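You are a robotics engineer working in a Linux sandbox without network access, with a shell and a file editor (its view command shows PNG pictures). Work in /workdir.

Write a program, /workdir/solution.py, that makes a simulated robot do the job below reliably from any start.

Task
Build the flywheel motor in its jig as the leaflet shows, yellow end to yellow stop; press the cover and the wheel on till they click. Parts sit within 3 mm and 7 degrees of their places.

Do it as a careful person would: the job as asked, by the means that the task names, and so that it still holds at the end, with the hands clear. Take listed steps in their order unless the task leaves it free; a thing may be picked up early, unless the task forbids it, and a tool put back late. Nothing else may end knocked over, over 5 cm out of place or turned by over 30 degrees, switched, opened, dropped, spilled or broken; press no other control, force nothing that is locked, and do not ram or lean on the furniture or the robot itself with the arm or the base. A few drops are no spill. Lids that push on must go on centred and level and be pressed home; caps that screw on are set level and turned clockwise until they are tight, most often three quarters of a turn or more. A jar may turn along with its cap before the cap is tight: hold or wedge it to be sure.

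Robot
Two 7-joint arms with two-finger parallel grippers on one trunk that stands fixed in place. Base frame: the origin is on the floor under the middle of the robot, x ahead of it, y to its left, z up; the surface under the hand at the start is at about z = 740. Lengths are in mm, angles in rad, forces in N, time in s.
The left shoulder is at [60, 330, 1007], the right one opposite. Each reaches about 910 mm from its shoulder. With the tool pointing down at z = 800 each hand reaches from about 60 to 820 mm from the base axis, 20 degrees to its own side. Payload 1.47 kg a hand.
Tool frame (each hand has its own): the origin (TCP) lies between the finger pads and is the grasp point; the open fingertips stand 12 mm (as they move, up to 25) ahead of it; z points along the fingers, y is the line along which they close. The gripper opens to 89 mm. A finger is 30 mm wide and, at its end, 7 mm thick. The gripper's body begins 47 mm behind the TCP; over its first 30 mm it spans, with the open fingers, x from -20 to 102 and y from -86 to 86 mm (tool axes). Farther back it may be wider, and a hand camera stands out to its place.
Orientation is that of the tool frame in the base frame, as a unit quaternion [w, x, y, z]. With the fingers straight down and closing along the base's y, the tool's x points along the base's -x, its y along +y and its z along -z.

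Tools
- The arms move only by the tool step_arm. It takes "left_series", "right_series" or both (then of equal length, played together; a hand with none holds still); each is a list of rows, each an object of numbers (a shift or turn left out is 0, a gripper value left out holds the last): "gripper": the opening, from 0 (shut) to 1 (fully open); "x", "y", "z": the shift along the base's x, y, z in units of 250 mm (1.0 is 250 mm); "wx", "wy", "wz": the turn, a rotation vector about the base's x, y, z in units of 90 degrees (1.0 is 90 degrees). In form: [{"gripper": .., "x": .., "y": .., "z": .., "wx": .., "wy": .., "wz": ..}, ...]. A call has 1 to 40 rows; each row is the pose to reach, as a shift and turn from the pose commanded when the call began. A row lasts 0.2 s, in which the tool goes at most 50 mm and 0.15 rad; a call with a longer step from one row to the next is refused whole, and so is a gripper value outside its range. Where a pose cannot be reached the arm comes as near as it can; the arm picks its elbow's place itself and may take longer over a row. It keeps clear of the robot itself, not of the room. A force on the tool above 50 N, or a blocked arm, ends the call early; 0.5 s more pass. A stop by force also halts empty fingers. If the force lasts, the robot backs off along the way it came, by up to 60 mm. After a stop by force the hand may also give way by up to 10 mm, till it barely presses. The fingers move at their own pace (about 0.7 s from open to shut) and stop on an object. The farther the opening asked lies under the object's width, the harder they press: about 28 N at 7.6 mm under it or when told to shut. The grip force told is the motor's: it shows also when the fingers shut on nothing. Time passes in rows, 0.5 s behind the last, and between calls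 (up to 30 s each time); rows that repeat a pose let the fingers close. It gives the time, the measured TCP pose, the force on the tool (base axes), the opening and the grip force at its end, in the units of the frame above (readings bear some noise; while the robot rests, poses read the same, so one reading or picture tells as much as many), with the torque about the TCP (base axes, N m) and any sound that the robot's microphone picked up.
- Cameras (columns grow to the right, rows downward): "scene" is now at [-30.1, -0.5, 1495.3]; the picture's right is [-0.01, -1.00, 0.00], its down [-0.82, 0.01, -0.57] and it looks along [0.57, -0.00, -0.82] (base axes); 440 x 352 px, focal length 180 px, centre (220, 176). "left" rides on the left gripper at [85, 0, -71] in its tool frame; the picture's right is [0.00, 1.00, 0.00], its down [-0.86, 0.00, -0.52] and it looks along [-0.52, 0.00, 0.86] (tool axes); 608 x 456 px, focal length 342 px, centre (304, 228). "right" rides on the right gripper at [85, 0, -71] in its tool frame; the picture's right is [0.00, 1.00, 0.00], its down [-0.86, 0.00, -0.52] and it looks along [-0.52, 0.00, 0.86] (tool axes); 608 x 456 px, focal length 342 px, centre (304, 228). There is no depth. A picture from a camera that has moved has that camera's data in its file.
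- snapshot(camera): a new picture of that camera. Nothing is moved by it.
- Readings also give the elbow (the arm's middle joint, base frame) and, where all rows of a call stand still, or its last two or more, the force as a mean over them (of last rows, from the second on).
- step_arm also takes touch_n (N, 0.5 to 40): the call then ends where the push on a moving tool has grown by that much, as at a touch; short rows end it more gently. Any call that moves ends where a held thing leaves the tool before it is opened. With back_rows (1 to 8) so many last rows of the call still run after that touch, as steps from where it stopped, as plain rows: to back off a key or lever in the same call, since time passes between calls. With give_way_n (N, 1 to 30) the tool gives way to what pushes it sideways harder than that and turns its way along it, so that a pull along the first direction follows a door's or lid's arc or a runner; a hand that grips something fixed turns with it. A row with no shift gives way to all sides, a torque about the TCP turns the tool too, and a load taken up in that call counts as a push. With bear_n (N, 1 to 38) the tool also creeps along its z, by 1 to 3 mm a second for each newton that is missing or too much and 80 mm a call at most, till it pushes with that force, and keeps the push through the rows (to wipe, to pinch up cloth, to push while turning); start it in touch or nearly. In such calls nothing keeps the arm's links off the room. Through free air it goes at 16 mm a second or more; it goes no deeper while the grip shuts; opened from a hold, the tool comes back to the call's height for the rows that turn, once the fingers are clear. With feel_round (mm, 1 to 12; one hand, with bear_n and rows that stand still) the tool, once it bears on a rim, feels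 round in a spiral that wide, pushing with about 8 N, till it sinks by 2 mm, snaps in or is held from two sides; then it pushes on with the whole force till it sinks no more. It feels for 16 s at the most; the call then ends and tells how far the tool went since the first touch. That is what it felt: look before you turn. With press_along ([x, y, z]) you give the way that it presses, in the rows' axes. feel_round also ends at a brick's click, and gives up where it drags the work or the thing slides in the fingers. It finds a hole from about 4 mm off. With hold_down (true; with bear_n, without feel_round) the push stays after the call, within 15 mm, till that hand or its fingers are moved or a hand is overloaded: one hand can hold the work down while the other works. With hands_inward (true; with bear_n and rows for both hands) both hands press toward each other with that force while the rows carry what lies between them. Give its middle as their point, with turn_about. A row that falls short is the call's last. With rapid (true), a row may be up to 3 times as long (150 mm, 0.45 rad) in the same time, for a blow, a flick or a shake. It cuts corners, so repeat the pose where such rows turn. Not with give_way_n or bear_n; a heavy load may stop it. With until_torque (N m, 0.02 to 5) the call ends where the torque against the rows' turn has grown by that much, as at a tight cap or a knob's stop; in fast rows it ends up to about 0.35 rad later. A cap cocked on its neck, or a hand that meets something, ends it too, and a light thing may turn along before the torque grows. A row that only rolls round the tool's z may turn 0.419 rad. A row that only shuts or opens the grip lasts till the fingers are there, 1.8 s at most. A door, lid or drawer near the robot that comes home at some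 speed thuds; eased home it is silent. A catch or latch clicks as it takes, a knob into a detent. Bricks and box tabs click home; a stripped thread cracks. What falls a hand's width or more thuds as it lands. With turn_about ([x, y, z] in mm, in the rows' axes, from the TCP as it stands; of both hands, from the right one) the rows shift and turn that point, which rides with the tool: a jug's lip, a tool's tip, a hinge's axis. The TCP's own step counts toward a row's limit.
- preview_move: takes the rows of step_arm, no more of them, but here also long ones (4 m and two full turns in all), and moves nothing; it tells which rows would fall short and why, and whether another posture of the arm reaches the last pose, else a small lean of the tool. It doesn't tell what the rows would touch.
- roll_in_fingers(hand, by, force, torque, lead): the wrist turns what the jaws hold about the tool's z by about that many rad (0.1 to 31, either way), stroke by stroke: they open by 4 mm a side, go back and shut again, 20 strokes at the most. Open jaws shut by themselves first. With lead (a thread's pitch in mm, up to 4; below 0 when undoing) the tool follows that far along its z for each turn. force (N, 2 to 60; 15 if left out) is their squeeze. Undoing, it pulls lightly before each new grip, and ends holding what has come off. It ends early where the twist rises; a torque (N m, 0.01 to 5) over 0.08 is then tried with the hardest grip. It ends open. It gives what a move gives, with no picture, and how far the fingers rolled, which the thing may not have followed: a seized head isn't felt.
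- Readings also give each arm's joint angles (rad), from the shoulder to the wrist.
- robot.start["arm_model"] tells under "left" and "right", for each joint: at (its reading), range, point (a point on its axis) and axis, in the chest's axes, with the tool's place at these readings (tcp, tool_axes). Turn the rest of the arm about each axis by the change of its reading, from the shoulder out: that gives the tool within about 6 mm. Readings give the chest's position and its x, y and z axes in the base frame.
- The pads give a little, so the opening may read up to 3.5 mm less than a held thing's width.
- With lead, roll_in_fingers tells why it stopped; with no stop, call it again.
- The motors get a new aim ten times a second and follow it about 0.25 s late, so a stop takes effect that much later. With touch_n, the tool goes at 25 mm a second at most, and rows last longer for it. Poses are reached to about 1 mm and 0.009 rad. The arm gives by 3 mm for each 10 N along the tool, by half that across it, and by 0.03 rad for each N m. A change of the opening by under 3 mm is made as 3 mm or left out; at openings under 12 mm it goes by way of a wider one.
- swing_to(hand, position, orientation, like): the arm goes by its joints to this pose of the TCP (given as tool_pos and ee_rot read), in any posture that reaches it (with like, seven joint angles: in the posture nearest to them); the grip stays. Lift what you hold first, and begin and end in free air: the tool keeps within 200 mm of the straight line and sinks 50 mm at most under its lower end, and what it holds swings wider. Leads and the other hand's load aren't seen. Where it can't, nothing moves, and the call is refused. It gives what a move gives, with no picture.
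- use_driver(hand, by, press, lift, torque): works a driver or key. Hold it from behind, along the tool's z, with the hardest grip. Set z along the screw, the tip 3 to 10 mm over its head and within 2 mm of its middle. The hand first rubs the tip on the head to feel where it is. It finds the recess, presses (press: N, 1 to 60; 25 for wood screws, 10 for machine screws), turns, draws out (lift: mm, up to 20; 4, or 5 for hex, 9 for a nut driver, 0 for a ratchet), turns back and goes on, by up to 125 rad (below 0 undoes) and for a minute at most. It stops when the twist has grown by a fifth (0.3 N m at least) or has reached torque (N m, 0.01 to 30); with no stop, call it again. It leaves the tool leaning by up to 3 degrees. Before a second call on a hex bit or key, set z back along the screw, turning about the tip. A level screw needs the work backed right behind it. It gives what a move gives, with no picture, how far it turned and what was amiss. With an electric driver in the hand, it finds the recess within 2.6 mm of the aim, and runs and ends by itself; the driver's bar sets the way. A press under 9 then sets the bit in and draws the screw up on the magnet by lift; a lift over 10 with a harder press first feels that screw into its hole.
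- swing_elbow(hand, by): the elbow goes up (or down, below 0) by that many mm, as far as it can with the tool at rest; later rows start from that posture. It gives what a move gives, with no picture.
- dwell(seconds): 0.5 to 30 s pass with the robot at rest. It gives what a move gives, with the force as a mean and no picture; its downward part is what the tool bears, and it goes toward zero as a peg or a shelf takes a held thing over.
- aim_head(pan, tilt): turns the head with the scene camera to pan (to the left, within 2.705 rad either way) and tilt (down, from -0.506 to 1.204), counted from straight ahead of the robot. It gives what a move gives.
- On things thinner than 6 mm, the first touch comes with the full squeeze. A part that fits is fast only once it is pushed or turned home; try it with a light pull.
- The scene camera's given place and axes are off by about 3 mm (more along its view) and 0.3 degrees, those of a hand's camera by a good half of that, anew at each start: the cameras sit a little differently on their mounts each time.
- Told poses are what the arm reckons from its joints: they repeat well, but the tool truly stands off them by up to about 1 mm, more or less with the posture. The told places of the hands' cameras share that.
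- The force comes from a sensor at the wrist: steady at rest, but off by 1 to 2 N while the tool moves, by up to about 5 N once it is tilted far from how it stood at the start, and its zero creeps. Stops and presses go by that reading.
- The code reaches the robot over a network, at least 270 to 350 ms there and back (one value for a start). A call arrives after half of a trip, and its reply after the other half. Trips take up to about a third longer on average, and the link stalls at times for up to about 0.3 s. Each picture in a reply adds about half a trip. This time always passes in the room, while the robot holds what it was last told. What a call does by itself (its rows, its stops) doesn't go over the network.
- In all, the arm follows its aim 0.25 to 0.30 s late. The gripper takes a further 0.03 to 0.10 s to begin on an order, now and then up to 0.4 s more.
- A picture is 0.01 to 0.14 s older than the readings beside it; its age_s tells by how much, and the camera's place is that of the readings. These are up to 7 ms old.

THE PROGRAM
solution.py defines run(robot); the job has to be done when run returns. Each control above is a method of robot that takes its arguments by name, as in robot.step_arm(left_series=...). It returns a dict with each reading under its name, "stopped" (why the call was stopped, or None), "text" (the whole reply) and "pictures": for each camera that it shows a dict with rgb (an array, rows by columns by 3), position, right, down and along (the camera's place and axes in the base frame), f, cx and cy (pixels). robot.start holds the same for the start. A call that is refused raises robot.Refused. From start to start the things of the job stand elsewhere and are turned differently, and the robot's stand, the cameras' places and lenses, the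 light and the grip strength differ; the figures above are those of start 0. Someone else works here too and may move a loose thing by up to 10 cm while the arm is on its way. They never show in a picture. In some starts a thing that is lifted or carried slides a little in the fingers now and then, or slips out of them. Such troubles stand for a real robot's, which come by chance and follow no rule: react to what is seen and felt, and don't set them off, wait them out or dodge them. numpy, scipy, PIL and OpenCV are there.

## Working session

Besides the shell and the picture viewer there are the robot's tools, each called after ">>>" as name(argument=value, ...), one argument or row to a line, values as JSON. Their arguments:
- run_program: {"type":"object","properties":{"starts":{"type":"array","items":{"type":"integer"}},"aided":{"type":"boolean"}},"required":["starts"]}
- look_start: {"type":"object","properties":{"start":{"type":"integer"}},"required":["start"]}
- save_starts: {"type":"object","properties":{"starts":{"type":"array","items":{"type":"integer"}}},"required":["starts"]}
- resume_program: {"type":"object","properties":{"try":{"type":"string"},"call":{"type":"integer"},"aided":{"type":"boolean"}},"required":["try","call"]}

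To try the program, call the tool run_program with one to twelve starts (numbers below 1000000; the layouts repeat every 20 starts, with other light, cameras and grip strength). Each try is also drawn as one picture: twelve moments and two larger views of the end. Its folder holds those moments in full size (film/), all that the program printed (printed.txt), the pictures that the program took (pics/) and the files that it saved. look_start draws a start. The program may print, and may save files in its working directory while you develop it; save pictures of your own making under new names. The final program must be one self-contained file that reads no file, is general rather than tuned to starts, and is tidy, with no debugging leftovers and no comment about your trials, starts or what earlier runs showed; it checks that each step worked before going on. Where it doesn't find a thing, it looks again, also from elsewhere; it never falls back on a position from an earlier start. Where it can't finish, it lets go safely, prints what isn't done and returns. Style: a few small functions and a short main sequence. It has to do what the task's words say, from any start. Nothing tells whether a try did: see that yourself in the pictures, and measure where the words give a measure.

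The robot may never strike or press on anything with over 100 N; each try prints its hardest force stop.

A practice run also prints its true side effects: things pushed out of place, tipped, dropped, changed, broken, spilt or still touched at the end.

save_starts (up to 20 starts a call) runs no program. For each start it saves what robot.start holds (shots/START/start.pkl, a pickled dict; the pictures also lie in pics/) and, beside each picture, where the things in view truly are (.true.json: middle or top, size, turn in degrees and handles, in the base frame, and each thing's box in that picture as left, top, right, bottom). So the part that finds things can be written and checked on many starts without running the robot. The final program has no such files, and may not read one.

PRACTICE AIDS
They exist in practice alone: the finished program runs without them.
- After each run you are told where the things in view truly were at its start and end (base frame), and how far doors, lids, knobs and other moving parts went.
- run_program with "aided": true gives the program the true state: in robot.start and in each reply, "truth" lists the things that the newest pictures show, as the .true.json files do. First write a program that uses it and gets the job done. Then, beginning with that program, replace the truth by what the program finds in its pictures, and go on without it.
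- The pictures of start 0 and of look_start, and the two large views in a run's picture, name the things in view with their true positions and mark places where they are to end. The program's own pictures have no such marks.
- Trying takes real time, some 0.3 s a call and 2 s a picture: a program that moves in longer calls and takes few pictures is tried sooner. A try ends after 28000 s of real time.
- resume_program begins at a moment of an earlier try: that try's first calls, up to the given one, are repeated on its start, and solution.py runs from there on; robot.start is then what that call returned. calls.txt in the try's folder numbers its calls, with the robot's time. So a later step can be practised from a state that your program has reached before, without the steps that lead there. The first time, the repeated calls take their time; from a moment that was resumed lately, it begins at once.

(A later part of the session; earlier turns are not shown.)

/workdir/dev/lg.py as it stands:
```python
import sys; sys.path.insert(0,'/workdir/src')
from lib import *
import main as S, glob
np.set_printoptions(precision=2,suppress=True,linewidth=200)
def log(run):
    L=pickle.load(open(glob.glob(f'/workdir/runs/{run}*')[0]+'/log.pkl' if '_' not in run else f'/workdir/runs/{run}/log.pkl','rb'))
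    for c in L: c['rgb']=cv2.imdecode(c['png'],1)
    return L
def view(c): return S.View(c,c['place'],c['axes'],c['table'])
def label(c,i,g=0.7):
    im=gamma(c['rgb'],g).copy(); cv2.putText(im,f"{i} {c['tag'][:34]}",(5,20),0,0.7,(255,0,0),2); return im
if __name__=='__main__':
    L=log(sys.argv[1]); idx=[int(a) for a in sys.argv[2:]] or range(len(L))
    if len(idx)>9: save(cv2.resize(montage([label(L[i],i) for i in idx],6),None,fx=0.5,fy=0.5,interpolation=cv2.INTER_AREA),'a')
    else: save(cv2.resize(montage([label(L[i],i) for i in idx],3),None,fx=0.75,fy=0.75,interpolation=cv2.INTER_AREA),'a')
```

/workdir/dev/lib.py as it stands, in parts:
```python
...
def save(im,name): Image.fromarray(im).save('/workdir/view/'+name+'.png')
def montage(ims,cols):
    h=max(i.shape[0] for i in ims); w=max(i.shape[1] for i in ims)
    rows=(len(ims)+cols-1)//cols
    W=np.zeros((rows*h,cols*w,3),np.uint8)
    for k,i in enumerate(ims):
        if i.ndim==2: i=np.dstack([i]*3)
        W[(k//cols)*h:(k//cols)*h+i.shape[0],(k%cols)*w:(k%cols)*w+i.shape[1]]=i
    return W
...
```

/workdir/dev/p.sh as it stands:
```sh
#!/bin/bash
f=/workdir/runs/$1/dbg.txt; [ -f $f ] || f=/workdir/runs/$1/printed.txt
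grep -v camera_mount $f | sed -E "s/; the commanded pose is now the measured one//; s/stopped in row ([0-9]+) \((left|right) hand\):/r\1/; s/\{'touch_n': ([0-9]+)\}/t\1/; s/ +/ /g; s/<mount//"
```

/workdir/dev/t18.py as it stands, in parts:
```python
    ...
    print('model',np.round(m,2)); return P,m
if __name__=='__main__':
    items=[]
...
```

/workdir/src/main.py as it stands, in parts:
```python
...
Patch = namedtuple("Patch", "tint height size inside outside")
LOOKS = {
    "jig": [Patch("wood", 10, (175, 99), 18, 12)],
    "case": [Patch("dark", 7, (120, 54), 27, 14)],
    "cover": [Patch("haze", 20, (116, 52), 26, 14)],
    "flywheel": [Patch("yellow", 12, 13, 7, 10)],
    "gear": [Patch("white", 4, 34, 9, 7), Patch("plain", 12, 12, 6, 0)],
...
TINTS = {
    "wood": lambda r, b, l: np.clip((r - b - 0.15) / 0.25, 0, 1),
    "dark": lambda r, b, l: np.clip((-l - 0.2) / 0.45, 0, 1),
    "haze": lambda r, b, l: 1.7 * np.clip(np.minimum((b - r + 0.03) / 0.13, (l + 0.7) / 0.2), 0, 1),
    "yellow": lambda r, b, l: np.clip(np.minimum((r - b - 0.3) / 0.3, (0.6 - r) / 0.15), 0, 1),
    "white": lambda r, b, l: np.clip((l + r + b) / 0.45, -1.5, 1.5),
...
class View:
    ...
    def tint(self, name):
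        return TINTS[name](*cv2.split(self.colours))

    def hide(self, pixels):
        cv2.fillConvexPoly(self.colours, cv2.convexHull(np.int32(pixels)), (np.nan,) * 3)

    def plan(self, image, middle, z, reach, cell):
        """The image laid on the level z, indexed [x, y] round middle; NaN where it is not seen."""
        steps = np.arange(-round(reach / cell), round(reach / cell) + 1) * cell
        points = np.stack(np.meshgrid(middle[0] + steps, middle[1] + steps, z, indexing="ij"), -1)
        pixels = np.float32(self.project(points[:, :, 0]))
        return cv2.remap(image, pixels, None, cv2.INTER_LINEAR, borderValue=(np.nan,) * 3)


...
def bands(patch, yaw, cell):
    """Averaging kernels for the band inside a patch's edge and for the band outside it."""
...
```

>>> run_program(
  starts=[100,101,102,103,104,105,106,107,108,109],
  aided=true,
)

```text
start 100: the program ran to its end; ended at 84 s after 55 calls; force stops 0; side effects: none; picture: runs/016_start100/film.png
truly, at the start (base frame, mm): motor case middle [421.0, -2.0, 755.0], turned -55.0 degrees; flywheel middle [491.0, -183.0, 751.0], turned -59.0 degrees; double gear middle [525.0, -233.0, 750.0], turned -19.0 degrees; double gear middle [435.0, -220.0, 750.0], turned 21.0 degrees; drive gear middle [553.0, -286.0, 757.0], turned 61.0 degrees; collar middle [462.0, -268.0, 750.0], turned -59.0 degrees; motor cover middle [534.0, 201.0, 756.0], turned 123.0 degrees; road wheel middle [494.0, -317.0, 751.0], turned -59.0 degrees; gear tray middle [495.0, -251.0, 748.0], turned -59.0 degrees
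truly, at the end (base frame, mm): motor case middle [421.0, -2.0, 755.0], turned -55.0 degrees; flywheel middle [491.0, -183.0, 751.0], turned -59.0 degrees; double gear middle [525.0, -233.0, 750.0], turned -19.0 degrees; double gear middle [435.0, -220.0, 750.0], turned 21.0 degrees; drive gear middle [553.0, -286.0, 757.0], turned 61.0 degrees; collar middle [462.0, -268.0, 750.0], turned -59.0 degrees; motor cover middle [534.0, 201.0, 756.0], turned 123.0 degrees; road wheel middle [494.0, -317.0, 751.0], turned -59.0 degrees; gear tray middle [495.0, -251.0, 748.0], turned -59.0 degrees

start 101: the program ran to its end; ended at 84 s after 55 calls; force stops 0; side effects: none; picture: runs/016_start101/film.png
truly, at the start (base frame, mm): motor case middle [573.0, 144.0, 755.0], turned 103.0 degrees; flywheel middle [584.0, -246.0, 751.0], turned -94.0 degrees; double gear middle [581.0, -306.0, 750.0], turned -54.0 degrees; double gear middle [516.0, -243.0, 750.0], turned -14.0 degrees; drive gear middle [573.0, -366.0, 757.0], turned 26.0 degrees; collar middle [511.0, -298.0, 750.0], turned -94.0 degrees; motor cover middle [540.0, 279.0, 756.0], turned 8.0 degrees; road wheel middle [507.0, -356.0, 751.0], turned -94.0 degrees; gear tray middle [546.0, -303.0, 748.0], turned -94.0 degrees; leaflet middle [824.0, -5.0, 873.0], turned -96.0 degrees
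truly, at the end (base frame, mm): motor case middle [573.0, 144.0, 755.0], turned 103.0 degrees; flywheel middle [559.0, -263.0, 751.0], turned -86.0 degrees; double gear middle [581.0, -306.0, 750.0], turned -54.0 degrees; double gear middle [516.0, -243.0, 750.0], turned -14.0 degrees; drive gear middle [573.0, -366.0, 757.0], turned 26.0 degrees; collar middle [511.0, -298.0, 750.0], turned -94.0 degrees; motor cover middle [540.0, 279.0, 756.0], turned 8.0 degrees; road wheel middle [507.0, -356.0, 751.0], turned -94.0 degrees; gear tray middle [546.0, -303.0, 748.0], turned -94.0 degrees

start 102: the program ran to its end; ended at 87 s after 55 calls; force stops 0; side effects: none; picture: runs/016_start102/film.png
truly, at the start (base frame, mm): motor case middle [579.0, 129.0, 755.0], turned 26.0 degrees; flywheel middle [440.0, -279.0, 751.0], turned -71.0 degrees; double gear middle [461.0, -335.0, 750.0], turned -31.0 degrees; double gear middle [376.0, -303.0, 750.0], turned 9.0 degrees; drive gear middle [477.0, -393.0, 757.0], turned 49.0 degrees; collar middle [393.0, -355.0, 750.0], turned -71.0 degrees; motor cover middle [400.0, 77.0, 756.0], turned -21.0 degrees; road wheel middle [413.0, -411.0, 751.0], turned -71.0 degrees; gear tray middle [428.0, -346.0, 748.0], turned -71.0 degrees
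truly, at the end (base frame, mm): motor case middle [579.0, 129.0, 755.0], turned 26.0 degrees; flywheel middle [440.0, -279.0, 751.0], turned -71.0 degrees; double gear middle [461.0, -335.0, 750.0], turned -31.0 degrees; double gear middle [376.0, -303.0, 750.0], turned 9.0 degrees; drive gear middle [477.0, -393.0, 757.0], turned 49.0 degrees; collar middle [393.0, -355.0, 750.0], turned -71.0 degrees; motor cover middle [400.0, 77.0, 756.0], turned -21.0 degrees; road wheel middle [413.0, -411.0, 751.0], turned -71.0 degrees; gear tray middle [428.0, -346.0, 748.0], turned -71.0 degrees; cub tray middle [470.0, -800.0, 748.0], turned -90.0 degrees; leaflet middle [761.0, -206.0, 873.0], turned -104.0 degrees; header card middle [623.0, -790.0, 801.0], turned -90.0 degrees

start 103: the program ran to its end; ended at 88 s after 55 calls; force stops 0; side effects: none; picture: runs/016_start103/film.png
truly, at the start (base frame, mm): motor case middle [540.0, 305.0, 755.0], turned 156.0 degrees; flywheel middle [606.0, -159.0, 751.0], turned -109.0 degrees; double gear middle [589.0, -217.0, 750.0], turned -69.0 degrees; double gear middle [541.0, -139.0, 750.0], turned -29.0 degrees; drive gear middle [567.0, -273.0, 757.0], turned 11.0 degrees; collar middle [523.0, -191.0, 750.0], turned -109.0 degrees; motor cover middle [513.0, 154.0, 756.0], turned 64.0 degrees; road wheel middle [505.0, -247.0, 751.0], turned -109.0 degrees; gear tray middle [556.0, -206.0, 748.0], turned -109.0 degrees
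truly, at the end (base frame, mm): motor case middle [540.0, 305.0, 755.0], turned 156.0 degrees; flywheel middle [606.0, -159.0, 751.0], turned -109.0 degrees; double gear middle [589.0, -217.0, 750.0], turned -69.0 degrees; double gear middle [541.0, -139.0, 750.0], turned -29.0 degrees; drive gear middle [567.0, -273.0, 757.0], turned 11.0 degrees; collar middle [523.0, -191.0, 750.0], turned -109.0 degrees; motor cover middle [513.0, 154.0, 756.0], turned 64.0 degrees; road wheel middle [505.0, -247.0, 751.0], turned -109.0 degrees; gear tray middle [556.0, -206.0, 748.0], turned -109.0 degrees

start 104: the program ran to its end; ended at 87 s after 55 calls; force stops 0; side effects: none; picture: runs/016_start104/film.png
truly, at the start (base frame, mm): motor case middle [594.0, 216.0, 755.0], turned -1.0 degrees; flywheel middle [672.0, -216.0, 751.0], turned -125.0 degrees; double gear middle [639.0, -266.0, 750.0], turned -85.0 degrees; double gear middle [615.0, -178.0, 750.0], turned -45.0 degrees; drive gear middle [602.0, -313.0, 757.0], turned -5.0 degrees; collar middle [583.0, -223.0, 750.0], turned -125.0 degrees; motor cover middle [475.0, 318.0, 756.0], turned -151.0 degrees; road wheel middle [549.0, -271.0, 751.0], turned -125.0 degrees; gear tray middle [610.0, -246.0, 748.0], turned -125.0 degrees
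truly, at the end (base frame, mm): motor case middle [594.0, 216.0, 755.0], turned -1.0 degrees; flywheel middle [672.0, -216.0, 751.0], turned -125.0 degrees; double gear middle [639.0, -266.0, 750.0], turned -85.0 degrees; double gear middle [615.0, -178.0, 750.0], turned -45.0 degrees; drive gear middle [602.0, -313.0, 757.0], turned -5.0 degrees; collar middle [583.0, -223.0, 750.0], turned -125.0 degrees; motor cover middle [475.0, 318.0, 756.0], turned -151.0 degrees; road wheel middle [549.0, -271.0, 751.0], turned -125.0 degrees; gear tray middle [610.0, -246.0, 748.0], turned -125.0 degrees

start 105: the program ran to its end; ended at 86 s after 55 calls; force stops 0; side effects: none; picture: runs/016_start105/film.png
truly, at the start (base frame, mm): motor case middle [584.0, 415.0, 755.0], turned -34.0 degrees; flywheel middle [598.0, -64.0, 751.0], turned -95.0 degrees; double gear middle [594.0, -124.0, 750.0], turned -55.0 degrees; double gear middle [530.0, -59.0, 750.0], turned -15.0 degrees; drive gear middle [586.0, -183.0, 757.0], turned 25.0 degrees; collar middle [524.0, -114.0, 750.0], turned -95.0 degrees; motor cover middle [429.0, 248.0, 756.0], turned 143.0 degrees; road wheel middle [519.0, -173.0, 751.0], turned -95.0 degrees; gear tray middle [559.0, -120.0, 748.0], turned -95.0 degrees; leaflet middle [811.0, 99.0, 873.0], turned -99.0 degrees
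truly, at the end (base frame, mm): motor case middle [584.0, 415.0, 755.0], turned -34.0 degrees; flywheel middle [598.0, -64.0, 751.0], turned -95.0 degrees; double gear middle [594.0, -124.0, 750.0], turned -55.0 degrees; double gear middle [530.0, -59.0, 750.0], turned -15.0 degrees; drive gear middle [586.0, -183.0, 757.0], turned 25.0 degrees; collar middle [524.0, -114.0, 750.0], turned -95.0 degrees; motor cover middle [429.0, 248.0, 756.0], turned 143.0 degrees; road wheel middle [519.0, -173.0, 751.0], turned -95.0 degrees; gear tray middle [559.0, -120.0, 748.0], turned -95.0 degrees; blue cub middle [519.0, -550.0, 762.0], turned -90.0 degrees; leaflet middle [811.0, 99.0, 873.0], turned -99.0 degrees; yellow cub middle [519.0, -600.0, 762.0], turned -76.0 degrees; cub tray middle [520.0, -600.0, 748.0], turned -90.0 degrees; header card middle [673.0, -590.0, 801.0], turned -90.0 degrees; card holder middle [675.0, -590.0, 752.0], turned -90.0 degrees

start 106: the program ran to its end; ended at 85 s after 55 calls; force stops 0; side effects: none; picture: runs/016_start106/film.png
truly, at the start (base frame, mm): motor case middle [556.0, 304.0, 755.0], turned 171.0 degrees; flywheel middle [549.0, -180.0, 751.0], turned -87.0 degrees; double gear middle [554.0, -240.0, 750.0], turned -47.0 degrees; double gear middle [481.0, -185.0, 750.0], turned -7.0 degrees; drive gear middle [555.0, -300.0, 757.0], turned 33.0 degrees; collar middle [483.0, -240.0, 750.0], turned -87.0 degrees; motor cover middle [407.0, 92.0, 756.0], turned 116.0 degrees; road wheel middle [488.0, -299.0, 751.0], turned -87.0 degrees; gear tray middle [519.0, -241.0, 748.0], turned -87.0 degrees
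truly, at the end (base frame, mm): motor case middle [556.0, 304.0, 755.0], turned 171.0 degrees; flywheel middle [549.0, -180.0, 751.0], turned -87.0 degrees; double gear middle [554.0, -240.0, 750.0], turned -47.0 degrees; double gear middle [481.0, -185.0, 750.0], turned -7.0 degrees; drive gear middle [555.0, -300.0, 757.0], turned 33.0 degrees; collar middle [483.0, -240.0, 750.0], turned -87.0 degrees; motor cover middle [407.0, 92.0, 756.0], turned 116.0 degrees; road wheel middle [488.0, -299.0, 751.0], turned -87.0 degrees; gear tray middle [519.0, -241.0, 748.0], turned -87.0 degrees; blue cub middle [519.0, -600.0, 762.0], turned -90.0 degrees; cub tray middle [520.0, -650.0, 748.0], turned -90.0 degrees; card holder middle [675.0, -640.0, 752.0], turned -90.0 degrees; leaflet middle [793.0, 37.0, 873.0], turned -80.0 degrees

start 107: the program ran to its end; ended at 87 s after 55 calls; force stops 0; side effects: none; picture: runs/016_start107/film.png
truly, at the start (base frame, mm): motor case middle [572.0, 229.0, 755.0], turned 103.0 degrees; flywheel middle [555.0, -205.0, 751.0], turned -98.0 degrees; double gear middle [549.0, -264.0, 750.0], turned -58.0 degrees; double gear middle [487.0, -197.0, 750.0], turned -18.0 degrees; drive gear middle [538.0, -323.0, 757.0], turned 22.0 degrees; collar middle [479.0, -252.0, 750.0], turned -98.0 degrees; motor cover middle [359.0, 198.0, 756.0], turned 109.0 degrees; road wheel middle [472.0, -310.0, 751.0], turned -98.0 degrees; gear tray middle [514.0, -259.0, 748.0], turned -98.0 degrees; leaflet middle [773.0, 11.0, 873.0], turned -99.0 degrees
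truly, at the end (base frame, mm): motor case middle [572.0, 229.0, 755.0], turned 103.0 degrees; flywheel middle [555.0, -205.0, 751.0], turned -98.0 degrees; double gear middle [549.0, -264.0, 750.0], turned -58.0 degrees; double gear middle [487.0, -197.0, 750.0], turned -18.0 degrees; drive gear middle [538.0, -323.0, 757.0], turned 22.0 degrees; collar middle [479.0, -252.0, 750.0], turned -98.0 degrees; motor cover middle [359.0, 198.0, 756.0], turned 109.0 degrees; road wheel middle [472.0, -310.0, 751.0], turned -98.0 degrees; gear tray middle [514.0, -259.0, 748.0], turned -98.0 degrees; cub tray middle [470.0, -700.0, 748.0], turned -90.0 degrees; leaflet middle [773.0, 11.0, 873.0], turned -99.0 degrees

start 108: the program ran to its end; ended at 79 s after 55 calls; force stops 0; side effects: none; picture: runs/016_start108/film.png
truly, at the start (base frame, mm): motor case middle [567.0, 331.0, 755.0], turned 102.0 degrees; flywheel middle [572.0, -117.0, 751.0], turned -69.0 degrees; double gear middle [596.0, -172.0, 750.0], turned -29.0 degrees; double gear middle [510.0, -144.0, 750.0], turned 11.0 degrees; drive gear middle [615.0, -230.0, 757.0], turned 51.0 degrees; collar middle [529.0, -195.0, 750.0], turned -69.0 degrees; motor cover middle [464.0, 40.0, 756.0], turned 164.0 degrees; road wheel middle [551.0, -250.0, 751.0], turned -69.0 degrees; gear tray middle [563.0, -185.0, 748.0], turned -69.0 degrees
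truly, at the end (base frame, mm): motor case middle [567.0, 331.0, 755.0], turned 102.0 degrees; flywheel middle [572.0, -117.0, 751.0], turned -69.0 degrees; double gear middle [596.0, -172.0, 750.0], turned -29.0 degrees; double gear middle [510.0, -144.0, 750.0], turned 11.0 degrees; drive gear middle [615.0, -230.0, 757.0], turned 51.0 degrees; collar middle [529.0, -195.0, 750.0], turned -69.0 degrees; motor cover middle [464.0, 40.0, 756.0], turned 164.0 degrees; road wheel middle [551.0, -250.0, 751.0], turned -69.0 degrees; gear tray middle [563.0, -185.0, 748.0], turned -69.0 degrees; header card middle [723.0, -640.0, 801.0], turned -90.0 degrees

start 109: the program ran to its end; ended at 89 s after 55 calls; force stops 0; side effects: none; picture: runs/016_start109/film.png
truly, at the start (base frame, mm): motor case middle [598.0, 153.0, 755.0], turned 41.0 degrees; flywheel middle [524.0, -254.0, 751.0], turned -106.0 degrees; double gear middle [510.0, -312.0, 750.0], turned -66.0 degrees; double gear middle [459.0, -237.0, 750.0], turned -26.0 degrees; drive gear middle [490.0, -369.0, 757.0], turned 14.0 degrees; collar middle [442.0, -289.0, 750.0], turned -106.0 degrees; motor cover middle [427.0, 34.0, 756.0], turned 77.0 degrees; road wheel middle [427.0, -346.0, 751.0], turned -106.0 degrees; gear tray middle [476.0, -302.0, 748.0], turned -106.0 degrees; leaflet middle [855.0, -15.0, 873.0], turned -94.0 degrees
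truly, at the end (base frame, mm): motor case middle [598.0, 153.0, 755.0], turned 41.0 degrees; flywheel middle [524.0, -254.0, 751.0], turned -106.0 degrees; double gear middle [510.0, -312.0, 750.0], turned -66.0 degrees; double gear middle [459.0, -237.0, 750.0], turned -26.0 degrees; drive gear middle [490.0, -369.0, 757.0], turned 14.0 degrees; collar middle [442.0, -289.0, 750.0], turned -106.0 degrees; motor cover middle [427.0, 34.0, 756.0], turned 77.0 degrees; road wheel middle [427.0, -346.0, 751.0], turned -106.0 degrees; gear tray middle [476.0, -302.0, 748.0], turned -106.0 degrees
```

>>> run_program(
  starts=[110,111,112,113,114,115,116,117,118,119],
  aided=true,
)

```text
start 110: the program ran to its end; ended at 81 s after 55 calls; force stops 0; side effects: none; picture: runs/017_start110/film.png
truly, at the start (base frame, mm): motor case middle [563.0, 328.0, 755.0], turned 109.0 degrees; flywheel middle [607.0, -217.0, 751.0], turned -105.0 degrees; double gear middle [593.0, -275.0, 750.0], turned -65.0 degrees; double gear middle [541.0, -201.0, 750.0], turned -25.0 degrees; drive gear middle [574.0, -332.0, 757.0], turned 15.0 degrees; collar middle [525.0, -254.0, 750.0], turned -105.0 degrees; motor cover middle [429.0, 1.0, 756.0], turned 64.0 degrees; road wheel middle [510.0, -311.0, 751.0], turned -105.0 degrees; gear tray middle [559.0, -266.0, 748.0], turned -105.0 degrees
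truly, at the end (base frame, mm): motor case middle [563.0, 328.0, 755.0], turned 109.0 degrees; flywheel middle [607.0, -217.0, 751.0], turned -105.0 degrees; double gear middle [593.0, -275.0, 750.0], turned -65.0 degrees; double gear middle [541.0, -201.0, 750.0], turned -25.0 degrees; drive gear middle [574.0, -332.0, 757.0], turned 15.0 degrees; collar middle [525.0, -254.0, 750.0], turned -105.0 degrees; motor cover middle [429.0, 1.0, 756.0], turned 64.0 degrees; road wheel middle [510.0, -311.0, 751.0], turned -105.0 degrees; gear tray middle [559.0, -266.0, 748.0], turned -105.0 degrees; cub tray middle [520.0, -700.0, 748.0], turned -90.0 degrees; card holder middle [675.0, -690.0, 752.0], turned -90.0 degrees

start 111: the program ran to its end; ended at 83 s after 55 calls; force stops 0; side effects: none; picture: runs/017_start111/film.png
truly, at the start (base frame, mm): motor case middle [452.0, 329.0, 755.0], turned 6.0 degrees; flywheel middle [555.0, -182.0, 751.0], turned -112.0 degrees; double gear middle [534.0, -238.0, 750.0], turned -72.0 degrees; double gear middle [492.0, -157.0, 750.0], turned -32.0 degrees; drive gear middle [509.0, -292.0, 757.0], turned 8.0 degrees; collar middle [470.0, -208.0, 750.0], turned -112.0 degrees; motor cover middle [430.0, 165.0, 756.0], turned 156.0 degrees; road wheel middle [448.0, -263.0, 751.0], turned -112.0 degrees; gear tray middle [502.0, -224.0, 748.0], turned -112.0 degrees; leaflet middle [808.0, 10.0, 873.0], turned -74.0 degrees
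truly, at the end (base frame, mm): motor case middle [452.0, 329.0, 755.0], turned 6.0 degrees; flywheel middle [555.0, -182.0, 751.0], turned -112.0 degrees; double gear middle [534.0, -238.0, 750.0], turned -72.0 degrees; double gear middle [492.0, -157.0, 750.0], turned -32.0 degrees; drive gear middle [509.0, -292.0, 757.0], turned 8.0 degrees; collar middle [470.0, -208.0, 750.0], turned -112.0 degrees; motor cover middle [430.0, 165.0, 756.0], turned 156.0 degrees; road wheel middle [448.0, -263.0, 751.0], turned -112.0 degrees; gear tray middle [502.0, -224.0, 748.0], turned -112.0 degrees; blue cub middle [519.0, -650.0, 762.0], turned -90.0 degrees; leaflet middle [808.0, 10.0, 873.0], turned -74.0 degrees; yellow cub middle [519.0, -700.0, 762.0], turned -76.0 degrees; cub tray middle [520.0, -700.0, 748.0], turned -90.0 degrees

start 112: the program ran to its end; ended at 84 s after 55 calls; force stops 0; side effects: none; picture: runs/017_start112/film.png
truly, at the start (base frame, mm): motor case middle [707.0, 221.0, 755.0], turned 67.0 degrees; flywheel middle [651.0, -160.0, 751.0], turned -79.0 degrees; double gear middle [664.0, -219.0, 750.0], turned -39.0 degrees; double gear middle [584.0, -175.0, 750.0], turned 1.0 degrees; drive gear middle [673.0, -278.0, 757.0], turned 41.0 degrees; collar middle [594.0, -230.0, 750.0], turned -79.0 degrees; motor cover middle [486.0, 181.0, 756.0], turned 173.0 degrees; road wheel middle [606.0, -287.0, 751.0], turned -79.0 degrees; blue cub middle [569.0, -650.0, 762.0], turned -90.0 degrees; yellow cub middle [569.0, -700.0, 762.0], turned -76.0 degrees; cub tray middle [570.0, -700.0, 748.0], turned -90.0 degrees
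truly, at the end (base frame, mm): motor case middle [707.0, 221.0, 755.0], turned 67.0 degrees; motor cover middle [486.0, 181.0, 756.0], turned 173.0 degrees; road wheel middle [606.0, -287.0, 751.0], turned -79.0 degrees; blue cub middle [569.0, -650.0, 762.0], turned -90.0 degrees; gear tray middle [630.0, -226.0, 748.0], turned -79.0 degrees; yellow cub middle [569.0, -700.0, 762.0], turned -76.0 degrees; cub tray middle [570.0, -700.0, 748.0], turned -90.0 degrees; header card middle [723.0, -690.0, 801.0], turned -90.0 degrees

start 113: the program ran to its end; ended at 85 s after 55 calls; force stops 0; side effects: none; picture: runs/017_start113/film.png
truly, at the start (base frame, mm): motor case middle [411.0, 84.0, 755.0], turned -129.0 degrees; flywheel middle [596.0, -161.0, 751.0], turned -106.0 degrees; double gear middle [582.0, -219.0, 750.0], turned -66.0 degrees; double gear middle [530.0, -144.0, 750.0], turned -26.0 degrees; drive gear middle [563.0, -276.0, 757.0], turned 14.0 degrees; collar middle [514.0, -197.0, 750.0], turned -106.0 degrees; motor cover middle [589.0, 315.0, 756.0], turned 57.0 degrees; road wheel middle [499.0, -254.0, 751.0], turned -106.0 degrees; leaflet middle [830.0, 99.0, 873.0], turned -89.0 degrees; gear tray middle [548.0, -210.0, 748.0], turned -106.0 degrees
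truly, at the end (base frame, mm): motor case middle [411.0, 84.0, 755.0], turned -129.0 degrees; flywheel middle [596.0, -161.0, 751.0], turned -106.0 degrees; double gear middle [582.0, -219.0, 750.0], turned -66.0 degrees; double gear middle [530.0, -144.0, 750.0], turned -26.0 degrees; drive gear middle [563.0, -276.0, 757.0], turned 14.0 degrees; collar middle [514.0, -197.0, 750.0], turned -106.0 degrees; motor cover middle [589.0, 315.0, 756.0], turned 57.0 degrees; road wheel middle [499.0, -254.0, 751.0], turned -106.0 degrees; gear tray middle [548.0, -210.0, 748.0], turned -106.0 degrees; cub tray middle [520.0, -650.0, 748.0], turned -90.0 degrees; header card middle [673.0, -640.0, 801.0], turned -90.0 degrees; card holder middle [675.0, -640.0, 752.0], turned -90.0 degrees

start 114: the program ran to its end; ended at 89 s after 55 calls; force stops 0; side effects: none; picture: runs/017_start114/film.png
truly, at the start (base frame, mm): motor case middle [673.0, 247.0, 755.0], turned 9.0 degrees; flywheel middle [675.0, -178.0, 751.0], turned -98.0 degrees; double gear middle [668.0, -237.0, 750.0], turned -58.0 degrees; double gear middle [607.0, -170.0, 750.0], turned -18.0 degrees; drive gear middle [657.0, -296.0, 757.0], turned 22.0 degrees; collar middle [598.0, -225.0, 750.0], turned -98.0 degrees; motor cover middle [479.0, 223.0, 756.0], turned -129.0 degrees; road wheel middle [591.0, -283.0, 751.0], turned -98.0 degrees; gear tray middle [634.0, -232.0, 748.0], turned -98.0 degrees
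truly, at the end (base frame, mm): motor case middle [673.0, 247.0, 755.0], turned 9.0 degrees; flywheel middle [675.0, -178.0, 751.0], turned -98.0 degrees; double gear middle [668.0, -237.0, 750.0], turned -58.0 degrees; double gear middle [607.0, -170.0, 750.0], turned -18.0 degrees; drive gear middle [657.0, -296.0, 757.0], turned 22.0 degrees; collar middle [598.0, -225.0, 750.0], turned -98.0 degrees; motor cover middle [479.0, 223.0, 756.0], turned -129.0 degrees; road wheel middle [591.0, -283.0, 751.0], turned -98.0 degrees; gear tray middle [634.0, -232.0, 748.0], turned -98.0 degrees; cub tray middle [570.0, -700.0, 748.0], turned -90.0 degrees

start 115: the program ran to its end; ended at 79 s after 55 calls; force stops 0; side effects: none; picture: runs/017_start115/film.png
truly, at the start (base frame, mm): motor case middle [527.0, 246.0, 755.0], turned -109.0 degrees; flywheel middle [541.0, -271.0, 751.0], turned -101.0 degrees; double gear middle [532.0, -330.0, 750.0], turned -61.0 degrees; double gear middle [474.0, -260.0, 750.0], turned -21.0 degrees; drive gear middle [518.0, -389.0, 757.0], turned 19.0 degrees; collar middle [463.0, -314.0, 750.0], turned -101.0 degrees; motor cover middle [499.0, 76.0, 756.0], turned 50.0 degrees; road wheel middle [453.0, -372.0, 751.0], turned -101.0 degrees; gear tray middle [497.0, -324.0, 748.0], turned -101.0 degrees
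truly, at the end (base frame, mm): motor case middle [527.0, 246.0, 755.0], turned -109.0 degrees; flywheel middle [541.0, -271.0, 751.0], turned -101.0 degrees; double gear middle [532.0, -330.0, 750.0], turned -61.0 degrees; double gear middle [474.0, -260.0, 750.0], turned -21.0 degrees; drive gear middle [518.0, -389.0, 757.0], turned 19.0 degrees; collar middle [463.0, -314.0, 750.0], turned -101.0 degrees; motor cover middle [499.0, 76.0, 756.0], turned 50.0 degrees; road wheel middle [453.0, -372.0, 751.0], turned -101.0 degrees; gear tray middle [497.0, -324.0, 748.0], turned -101.0 degrees; blue cub middle [519.0, -750.0, 762.0], turned -90.0 degrees; cub tray middle [520.0, -800.0, 748.0], turned -90.0 degrees

start 116: the program ran to its end; ended at 78 s after 55 calls; force stops 0; side effects: none; picture: runs/017_start116/film.png
truly, at the start (base frame, mm): motor case middle [608.0, 138.0, 755.0], turned 104.0 degrees; flywheel middle [569.0, -271.0, 751.0], turned -97.0 degrees; double gear middle [563.0, -331.0, 750.0], turned -57.0 degrees; double gear middle [501.0, -264.0, 750.0], turned -17.0 degrees; drive gear middle [553.0, -390.0, 757.0], turned 23.0 degrees; collar middle [493.0, -318.0, 750.0], turned -97.0 degrees; motor cover middle [457.0, 219.0, 756.0], turned 75.0 degrees; road wheel middle [487.0, -377.0, 751.0], turned -97.0 degrees; gear tray middle [529.0, -326.0, 748.0], turned -97.0 degrees
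truly, at the end (base frame, mm): motor case middle [608.0, 138.0, 755.0], turned 104.0 degrees; double gear middle [563.0, -331.0, 750.0], turned -57.0 degrees; drive gear middle [553.0, -390.0, 757.0], turned 23.0 degrees; collar middle [493.0, -318.0, 750.0], turned -97.0 degrees; motor cover middle [457.0, 219.0, 756.0], turned 75.0 degrees; road wheel middle [487.0, -377.0, 751.0], turned -97.0 degrees; blue cub middle [519.0, -700.0, 762.0], turned -90.0 degrees; yellow cub middle [519.0, -750.0, 762.0], turned -76.0 degrees; cub tray middle [520.0, -750.0, 748.0], turned -90.0 degrees; gear tray middle [529.0, -326.0, 748.0], turned -97.0 degrees; header card middle [673.0, -740.0, 801.0], turned -90.0 degrees

start 117: the program ran to its end; ended at 83 s after 55 calls; force stops 0; side effects: none; picture: runs/017_start117/film.png
truly, at the start (base frame, mm): motor case middle [665.0, 140.0, 755.0], turned -81.0 degrees; flywheel middle [596.0, -268.0, 751.0], turned -78.0 degrees; double gear middle [611.0, -326.0, 750.0], turned -38.0 degrees; double gear middle [530.0, -284.0, 750.0], turned 2.0 degrees; drive gear middle [621.0, -385.0, 757.0], turned 42.0 degrees; collar middle [541.0, -338.0, 750.0], turned -78.0 degrees; motor cover middle [437.0, 65.0, 756.0], turned 119.0 degrees; road wheel middle [555.0, -395.0, 751.0], turned -78.0 degrees; gear tray middle [577.0, -333.0, 748.0], turned -78.0 degrees; leaflet middle [844.0, -63.0, 873.0], turned -89.0 degrees
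truly, at the end (base frame, mm): motor case middle [621.0, 182.0, 755.0], turned -79.0 degrees; flywheel middle [596.0, -268.0, 751.0], turned -78.0 degrees; double gear middle [611.0, -326.0, 750.0], turned -38.0 degrees; double gear middle [530.0, -284.0, 750.0], turned 2.0 degrees; drive gear middle [621.0, -385.0, 757.0], turned 42.0 degrees; collar middle [541.0, -338.0, 750.0], turned -78.0 degrees; motor cover middle [437.0, 65.0, 756.0], turned 119.0 degrees; road wheel middle [555.0, -395.0, 751.0], turned -78.0 degrees; gear tray middle [577.0, -333.0, 748.0], turned -78.0 degrees; cub tray middle [520.0, -750.0, 748.0], turned -90.0 degrees; leaflet middle [844.0, -63.0, 873.0], turned -89.0 degrees

start 118: the program ran to its end; ended at 87 s after 55 calls; force stops 0; side effects: none; picture: runs/017_start118/film.png
truly, at the start (base frame, mm): motor case middle [466.0, 101.0, 755.0], turned -44.0 degrees; flywheel middle [641.0, -203.0, 751.0], turned -90.0 degrees; double gear middle [644.0, -263.0, 750.0], turned -50.0 degrees; double gear middle [573.0, -206.0, 750.0], turned -10.0 degrees; drive gear middle [641.0, -323.0, 757.0], turned 30.0 degrees; collar middle [573.0, -261.0, 750.0], turned -90.0 degrees; motor cover middle [582.0, 254.0, 756.0], turned -54.0 degrees; road wheel middle [574.0, -320.0, 751.0], turned -90.0 degrees; gear tray middle [609.0, -264.0, 748.0], turned -90.0 degrees
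truly, at the end (base frame, mm): motor case middle [466.0, 101.0, 755.0], turned -44.0 degrees; flywheel middle [641.0, -203.0, 751.0], turned -90.0 degrees; double gear middle [644.0, -263.0, 750.0], turned -50.0 degrees; double gear middle [573.0, -206.0, 750.0], turned -10.0 degrees; drive gear middle [641.0, -323.0, 757.0], turned 30.0 degrees; collar middle [573.0, -261.0, 750.0], turned -90.0 degrees; motor cover middle [582.0, 254.0, 756.0], turned -54.0 degrees; road wheel middle [574.0, -320.0, 751.0], turned -90.0 degrees; gear tray middle [609.0, -264.0, 748.0], turned -90.0 degrees; leaflet middle [822.0, -90.0, 873.0], turned -90.0 degrees; cub tray middle [570.0, -700.0, 748.0], turned -90.0 degrees

start 119: the program ran to its end; ended at 81 s after 55 calls; force stops 0; side effects: none; picture: runs/017_start119/film.png
truly, at the start (base frame, mm): motor case middle [533.0, 174.0, 755.0], turned 13.0 degrees; flywheel middle [578.0, -222.0, 751.0], turned -106.0 degrees; double gear middle [564.0, -280.0, 750.0], turned -66.0 degrees; double gear middle [512.0, -206.0, 750.0], turned -26.0 degrees; drive gear middle [545.0, -337.0, 757.0], turned 14.0 degrees; collar middle [496.0, -258.0, 750.0], turned -106.0 degrees; motor cover middle [422.0, 53.0, 756.0], turned 70.0 degrees; road wheel middle [481.0, -315.0, 751.0], turned -106.0 degrees; gear tray middle [530.0, -271.0, 748.0], turned -106.0 degrees; leaflet middle [800.0, 53.0, 873.0], turned -87.0 degrees
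truly, at the end (base frame, mm): motor case middle [533.0, 174.0, 755.0], turned 13.0 degrees; double gear middle [564.0, -280.0, 750.0], turned -66.0 degrees; drive gear middle [545.0, -337.0, 757.0], turned 14.0 degrees; collar middle [496.0, -258.0, 750.0], turned -106.0 degrees; motor cover middle [422.0, 53.0, 756.0], turned 70.0 degrees; road wheel middle [481.0, -315.0, 751.0], turned -106.0 degrees; gear tray middle [530.0, -271.0, 748.0], turned -106.0 degrees; blue cub middle [519.0, -700.0, 762.0], turned -90.0 degrees; yellow cub middle [519.0, -750.0, 762.0], turned -76.0 degrees; cub tray middle [520.0, -750.0, 748.0], turned -90.0 degrees
```

```bash
cd /workdir/dev; cat > data.py <<'E'
from lg import *
import os
def things(c):
    T=c['truth'] or []; return T['things'] if isinstance(T,dict) else T
RUNS=sorted(os.path.basename(p) for p in glob.glob('/workdir/runs/01[67]_*'))
NAMES={'case':'motor case','cover':'motor cover','flywheel':'flywheel','gear':'double gear','drive gear':'drive gear','collar':'collar','wheel':'road wheel'}
def prep(c):
    v=view(c); v.hide(S.FINGER_PIXELS); v.hide([608,0]+S.FINGER_PIXELS*[-1,1]); return v
def alltruth(L):
    T={}
    for c in L:
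        for t in things(c): T.setdefault(t['name'],{})[tuple(t['centre'])]=t
    return {k:list(v.values()) for k,v in T.items()}
E
cat > t21.py <<'E'
from data import *
ims=[];ims2=[]
for r in RUNS:
    L=log(r); T=alltruth(L)
    lo=[c for c in L if c['tag']=='lookout' and c['side']=='right']
    for c in lo:
        v=view(c); t=T['flywheel'][0]['centre']
        ims.append(cv2.resize(v.plan(c['rgb'],t,752,26,0.5),None,fx=1,fy=1))
save(montage(ims,16),'a')
E
python t21.py
```

```text
(no output)
```

View /workdir/view/a.png

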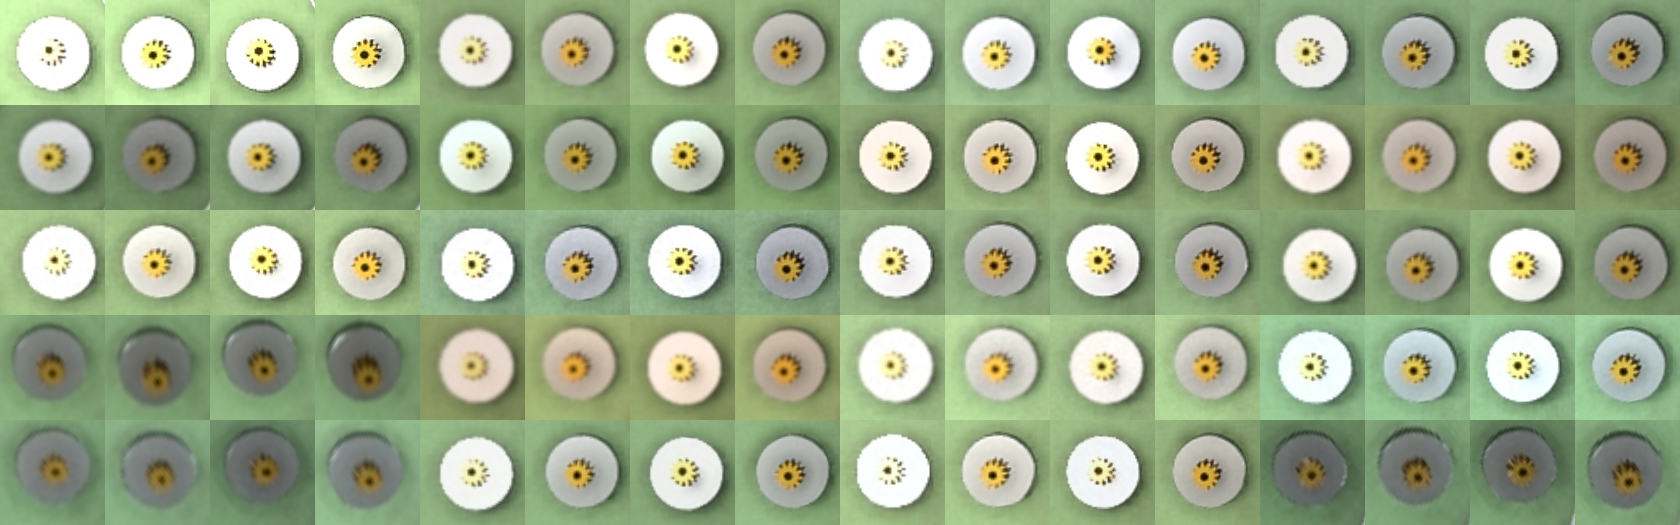

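```bash
cd /workdir/dev; grep -c STOP ../runs/017_start112/dbg.txt; ./p.sh 017_start112 | grep " r " | cut -c1-170 | sed -n 1,8p; cat > t22.py <<'E'
from data import *
import sys
from main import Patch
S.TINTS['brass']=lambda r,b,l: np.clip(np.minimum((r-b-0.08)/0.3,(0.6-r)/0.15),0,1)
S.LOOKS['flywheel']=[Patch('brass',12,13,7,10),Patch('plain',7,34,8,0)]
def scoremap(views,patches,near,reach,cell):
    span = reach + max(np.linalg.norm(p.size) / 2 + p.outside for p in patches)
    plans = [(p, v.plan(v.tint(p.tint), near, near[2] + p.height, span, cell)) for p in patches for v in views]
    n = len(plans[0][1]) // 2; off = np.mgrid[-n:n + 1, -n:n + 1] * cell; best=None
    for yaw in [0] if np.isscalar(patches[0].size) else range(0, 180, 5):
        score = np.where(np.hypot(*off) <= reach, np.inf, -9)
        for patch, plan in plans:
            inner, outer = S.bands(patch, yaw, cell)
            score = np.minimum(score, cv2.filter2D(np.nan_to_num(plan, nan=-1), -1, inner) - cv2.filter2D(np.nan_to_num(plan, nan=1), -1, outer))
        best=score if best is None else np.maximum(best,score)
    return best,off[0]+near[0],off[1]+near[1]
ORDER=list(NAMES)
ORDER=['case','flywheel','gear','drive gear','collar','cover','wheel']
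def ev(kinds):
  for r in RUNS:
    L=log(r); out=r[-3:]
    for kind in kinds:
        side='left' if kind in('case','cover') else 'right'
        lo=[c for c in L if c['tag']=='lookout' and c['side']==side]; T=alltruth(L[:[id(c) for c in L].index(id(lo[-1]))+1]); out+=' | '+kind[:5]
        for pair in (lo[:2],lo[2:]):
            V=[prep(c) for c in pair]
            near=np.r_[T['gear tray'][0]['centre'][:2],744] if side=='right' else np.r_[lo[0]['tool'][:2]+[-50,180],740]
            sc,X,Y=scoremap(V,S.LOOKS[kind],near,300,4 if side=='left' else 2)
            D=lambda k: np.array([np.hypot(X-t['centre'][0],Y-t['centre'][1]) for t in T[NAMES[k]]])
            true=min(sc[d<8].max() for d in D(kind)); mask=np.ones_like(sc,bool)
            for k in ORDER[:ORDER.index(kind)+1]: mask&=D(k).min(0)>(60 if k in('case','cover') else 22)
            f=np.where(mask,sc,-9); i=np.unravel_index(f.argmax(),f.shape)
            out+=' %.2f/%.2f@%3d'%(true,f[i],np.hypot(X[i]-near[0],Y[i]-near[1]))
    print(out)
if __name__=='__main__': ev(['flywheel','gear','drive gear','collar','wheel']); ev(['case','cover'])
E
time python t22.py
```

```text
0
 3 r :travel<park to [ 420 -300 1180] yaw -45.0 err [-1.1 -0.9 1.3] F [0.3, 0.1, -0.1] op 88.8 q -1.9,-1.1,0.7,1.6,0.9,2.3,3.1 el [-108 1168] 
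 52 r :travel to [600.4 16.3 850. ] yaw -90.0 err [-154.6 -269.8 282.4] F [0.1, 0.0, -0.1] op 88.8 q -2.3,-1.6,0.4,1.7,1.3,2.7,3.1 el [-125 1060] ["right hand out of reac
 54 r :travel to [ 680. -156. 1040.] yaw -90.0 err [-213.4 -140.4 138.5] F [0.0, 0.0, 0.0] op 88.8 q -2.5,-1.4,0.4,1.4,1.4,2.7,3.1 el [-170 1106] ["right hand out of reac
 56 r :travel to [ 580. -156. 1040.] yaw -90.0 err [-213.7 -139.7 138.2] F [0.4, -0.1, 0.0] op 88.8 q -2.3,-1.4,0.3,1.7,1.0,2.7,2.7 el [-137 1093] 
 59 r :travel to [ 680. -181. 980.] yaw -90.0 err [-213.7 -140.6 138.7] F [0.0, 0.2, 0.1] op 88.8 q -2.5,-1.6,0.5,1.7,1.4,2.7,2.9 el [-162 1053] 
 61 r :travel to [ 580. -181. 980.] yaw -90.0 err [-213.6 -140. 138.3] F [0.0, 0.0, -0.2] op 88.8 q -2.4,-1.6,0.4,1.9,1.0,2.7,2.6 el [-136 1039] 
 63 r :travel to [ 651. -160. 850.] yaw -90.0 err [-213.8 -140.8 138.3] F [0.3, -0.1, -0.2] op 88.8 q -2.2,-1.9,0.6,2.1,1.4,2.6,3.0 el [-116 939] 
 64 r :travel to [ 651. -160. 800.] yaw -90.0 err [-213.4 -140.4 138.2] F [0.0, -0.1, -0.1] op 88.8 q -2.0,-2.0,0.8,2.3,1.4,2.4,3.0 el [-87 926] 
100 | flywh 0.10/0.52@247 0.77/0.44@ 60 | gear 1.00/0.48@238 1.00/0.30@115 | drive 0.77/0.00@207 0.86/0.00@115 | colla 0.68/0.17@254 0.74/0.00@210 | wheel 0.60/0.25@240 0.68/0.03@ 50
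101 | flywh 0.60/0.55@254 0.77/0.43@ 63 | gear 1.00/0.53@215 1.00/0.32@ 96 | drive 0.80/0.00@249 0.85/0.00@223 | colla 0.64/0.18@233 0.71/0.00@226 | wheel 0.77/0.31@252 0.70/0.04@ 44
102 | flywh 0.52/0.55@223 0.81/0.50@220 | gear 1.00/0.48@261 1.00/0.44@222 | drive 0.80/0.00@172 0.84/0.00@134 | colla 0.68/0.15@261 0.73/0.14@228 | wheel 0.75/0.56@242 0.77/0.25@225
103 | flywh 0.78/0.48@172 0.82/0.44@ 68 | gear 1.00/0.35@104 1.00/0.36@100 | drive 0.75/0.00@256 0.78/0.00@160 | colla 0.63/0.41@155 0.72/0.00@222 | wheel 0.80/0.30@149 0.83/0.04@131
104 | flywh 0.87/0.48@244 0.91/0.43@ 60 | gear 1.00/0.49@245 1.00/0.40@ 98 | drive 0.79/0.00@266 0.78/0.00@162 | colla 0.71/0.00@211 0.80/0.00@216 | wheel 0.79/0.14@240 0.78/0.04@ 49
105 | flywh 0.80/0.60@200 0.90/0.56@201 | gear 1.00/0.49@152 1.00/0.51@154 | drive 0.81/0.00@183 0.84/0.02@ 46 | colla 0.75/0.17@187 0.77/0.19@189 | wheel 0.78/0.46@184 0.80/0.45@187
106 | flywh 0.84/0.55@250 0.83/0.44@ 58 | gear 1.00/0.52@249 1.00/0.35@ 98 | drive 0.85/0.01@ 47 0.87/0.00@143 | colla 0.73/0.15@252 0.81/0.00@189 | wheel 0.79/0.22@242 0.80/0.04@ 46
107 | flywh 0.73/0.56@203 0.82/0.52@192 | gear 1.00/0.49@177 1.00/0.45@178 | drive 0.83/0.00@218 0.85/0.00@178 | colla 0.66/0.18@215 0.77/0.19@199 | wheel 0.76/0.45@217 0.79/0.26@186
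108 | flywh 0.26/0.42@ 60 0.74/0.44@ 56 | gear 1.00/0.32@113 1.00/0.30@197 | drive 0.79/0.03@ 47 0.86/0.02@ 47 | colla 0.64/0.00@246 0.75/0.00@222 | wheel 0.77/0.04@ 46 0.81/0.03@ 46
109 | flywh 0.74/0.46@188 0.81/0.43@ 64 | gear 1.00/0.37@ 96 1.00/0.36@ 98 | drive 0.72/0.02@ 57 0.79/0.00@ 50 | colla 0.67/0.43@183 0.74/0.00@226 | wheel 0.83/0.29@143 0.82/0.10@138
110 | flywh 0.80/0.43@ 56 0.82/0.43@ 69 | gear 1.00/0.32@100 1.00/0.31@100 | drive 0.79/0.00@168 0.84/0.00@144 | colla 0.64/0.00@ 98 0.71/0.00@139 | wheel 0.81/0.04@ 44 0.81/0.04@ 52
111 | flywh 0.84/0.43@ 54 0.85/0.44@ 58 | gear 1.00/0.39@ 97 1.00/0.38@100 | drive 0.78/0.02@ 59 0.82/0.00@187 | colla 0.69/0.00@258 0.76/0.00@220 | wheel 0.79/0.18@153 0.78/0.04@ 46
112 | flywh 0.83/0.48@170 0.81/0.41@ 55 | gear 1.00/0.33@119 1.00/0.32@116 | drive 0.85/0.00@227 0.84/0.00@284 | colla 0.74/0.43@174 0.75/0.00@246 | wheel 0.63/0.36@152 0.67/0.04@ 53
113 | flywh 0.60/0.51@257 0.77/0.43@ 56 | gear 1.00/0.52@244 1.00/0.33@ 96 | drive 0.76/0.00@282 0.80/0.00@144 | colla 0.63/0.14@254 0.71/0.00@134 | wheel 0.74/0.25@242 0.78/0.05@ 46
114 | flywh 0.55/0.42@ 58 0.79/0.43@ 58 | gear 1.00/0.52@242 1.00/0.33@ 98 | drive 0.78/0.00@170 0.80/0.00@173 | colla 0.64/0.00@102 0.71/0.00@212 | wheel 0.76/0.05@ 44 0.82/0.04@ 45
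115 | flywh 0.72/0.52@253 0.82/0.44@ 65 | gear 1.00/0.52@246 1.00/0.39@ 98 | drive 0.75/0.00@145 0.78/0.00@156 | colla 0.73/0.18@258 0.80/0.00@218 | wheel 0.82/0.22@245 0.84/0.04@ 45
116 | flywh 0.80/0.54@255 0.81/0.54@253 | gear 0.70/0.63@297 -0.90/0.54@238 | drive 0.82/0.00@294 0.81/0.00@297 | colla 0.69/0.05@244 0.71/0.09@244 | wheel 0.66/0.55@253 0.68/0.49@255
117 | flywh 0.47/0.57@221 0.78/0.44@ 56 | gear 1.00/0.51@213 1.00/0.35@201 | drive 0.86/0.00@ 54 0.89/0.01@ 54 | colla 0.65/0.17@250 0.76/0.00@224 | wheel 0.78/0.50@239 0.81/0.03@ 45
118 | flywh 0.07/0.60@144 0.35/0.57@145 | gear 1.00/0.62@184 1.00/0.50@187 | drive 0.80/0.00@161 0.85/0.00@142 | colla 0.60/0.21@216 0.71/0.16@168 | wheel 0.79/0.44@177 0.82/0.44@180
119 | flywh 0.87/0.55@262 0.81/0.41@ 64 | gear 1.00/0.57@247 -0.24/0.31@123 | drive 0.85/0.01@ 80 0.79/0.00@281 | colla 0.79/0.13@261 0.70/0.00@253 | wheel 0.70/0.23@246 0.73/0.04@ 64
100 | case 0.79/0.33@281 -1.94/0.34@263 | cover 0.77/0.32@ 62 0.83/0.36@ 62
101 | case 0.79/0.39@255 0.86/0.32@ 44 | cover 0.63/0.20@114 0.71/0.21@139
102 | case 0.70/0.30@300 0.85/0.30@140 | cover 0.68/0.32@160 0.78/0.38@156
103 | case 0.59/0.32@300 0.78/0.25@161 | cover 0.70/0.31@ 60 0.81/0.33@ 60
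104 | case 0.59/0.35@299 0.83/0.27@ 60 | cover 0.67/0.20@160 0.69/0.20@167
105 | case 0.63/0.43@275 0.74/0.30@242 | cover 0.72/0.38@173 0.82/0.30@164
106 | case 0.57/0.43@271 0.80/0.29@242 | cover 0.78/0.38@207 -1.45/0.20@100
107 | case 0.74/0.43@273 0.88/0.32@ 99 | cover 0.61/0.28@134 0.79/0.36@173
108 | case 0.52/0.34@286 0.63/0.34@256 | cover 0.79/0.36@257 -2.00/0.16@193
109 | case 0.47/0.40@287 0.88/0.35@248 | cover 0.63/0.24@132 0.72/0.25@193
110 | case 0.52/0.46@234 0.66/0.38@238 | cover 0.78/0.28@179 -1.98/0.15@192
111 | case 0.47/0.39@274 0.78/0.31@265 | cover 0.70/0.34@177 0.80/0.31@ 93
112 | case 0.61/0.32@300 0.84/0.31@148 | cover 0.67/0.20@ 54 0.83/0.36@173
113 | case 0.82/0.46@263 -1.39/0.31@242 | cover 0.74/0.35@127 0.80/0.34@127
114 | case 0.54/0.38@247 0.75/0.27@148 | cover 0.64/0.21@123 0.70/0.25@159
115 | case -0.39/0.44@296 0.77/0.40@249 | cover 0.70/0.26@111 0.81/0.28@113
116 | case 0.83/0.32@292 0.87/0.33@ 56 | cover 0.61/0.30@146 0.70/0.25@146
117 | case 0.80/0.34@300 0.86/0.31@111 | cover 0.73/0.34@150 0.44/0.33@150
118 | case 0.84/0.33@300 0.53/0.22@241 | cover 0.64/0.32@107 0.72/0.32@107
119 | case 0.40/0.50@210 0.81/0.33@206 | cover 0.71/0.28@226 0.14/0.25@121
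real	0m37.634s
user	0m37.796s
sys	0m0.360s
```

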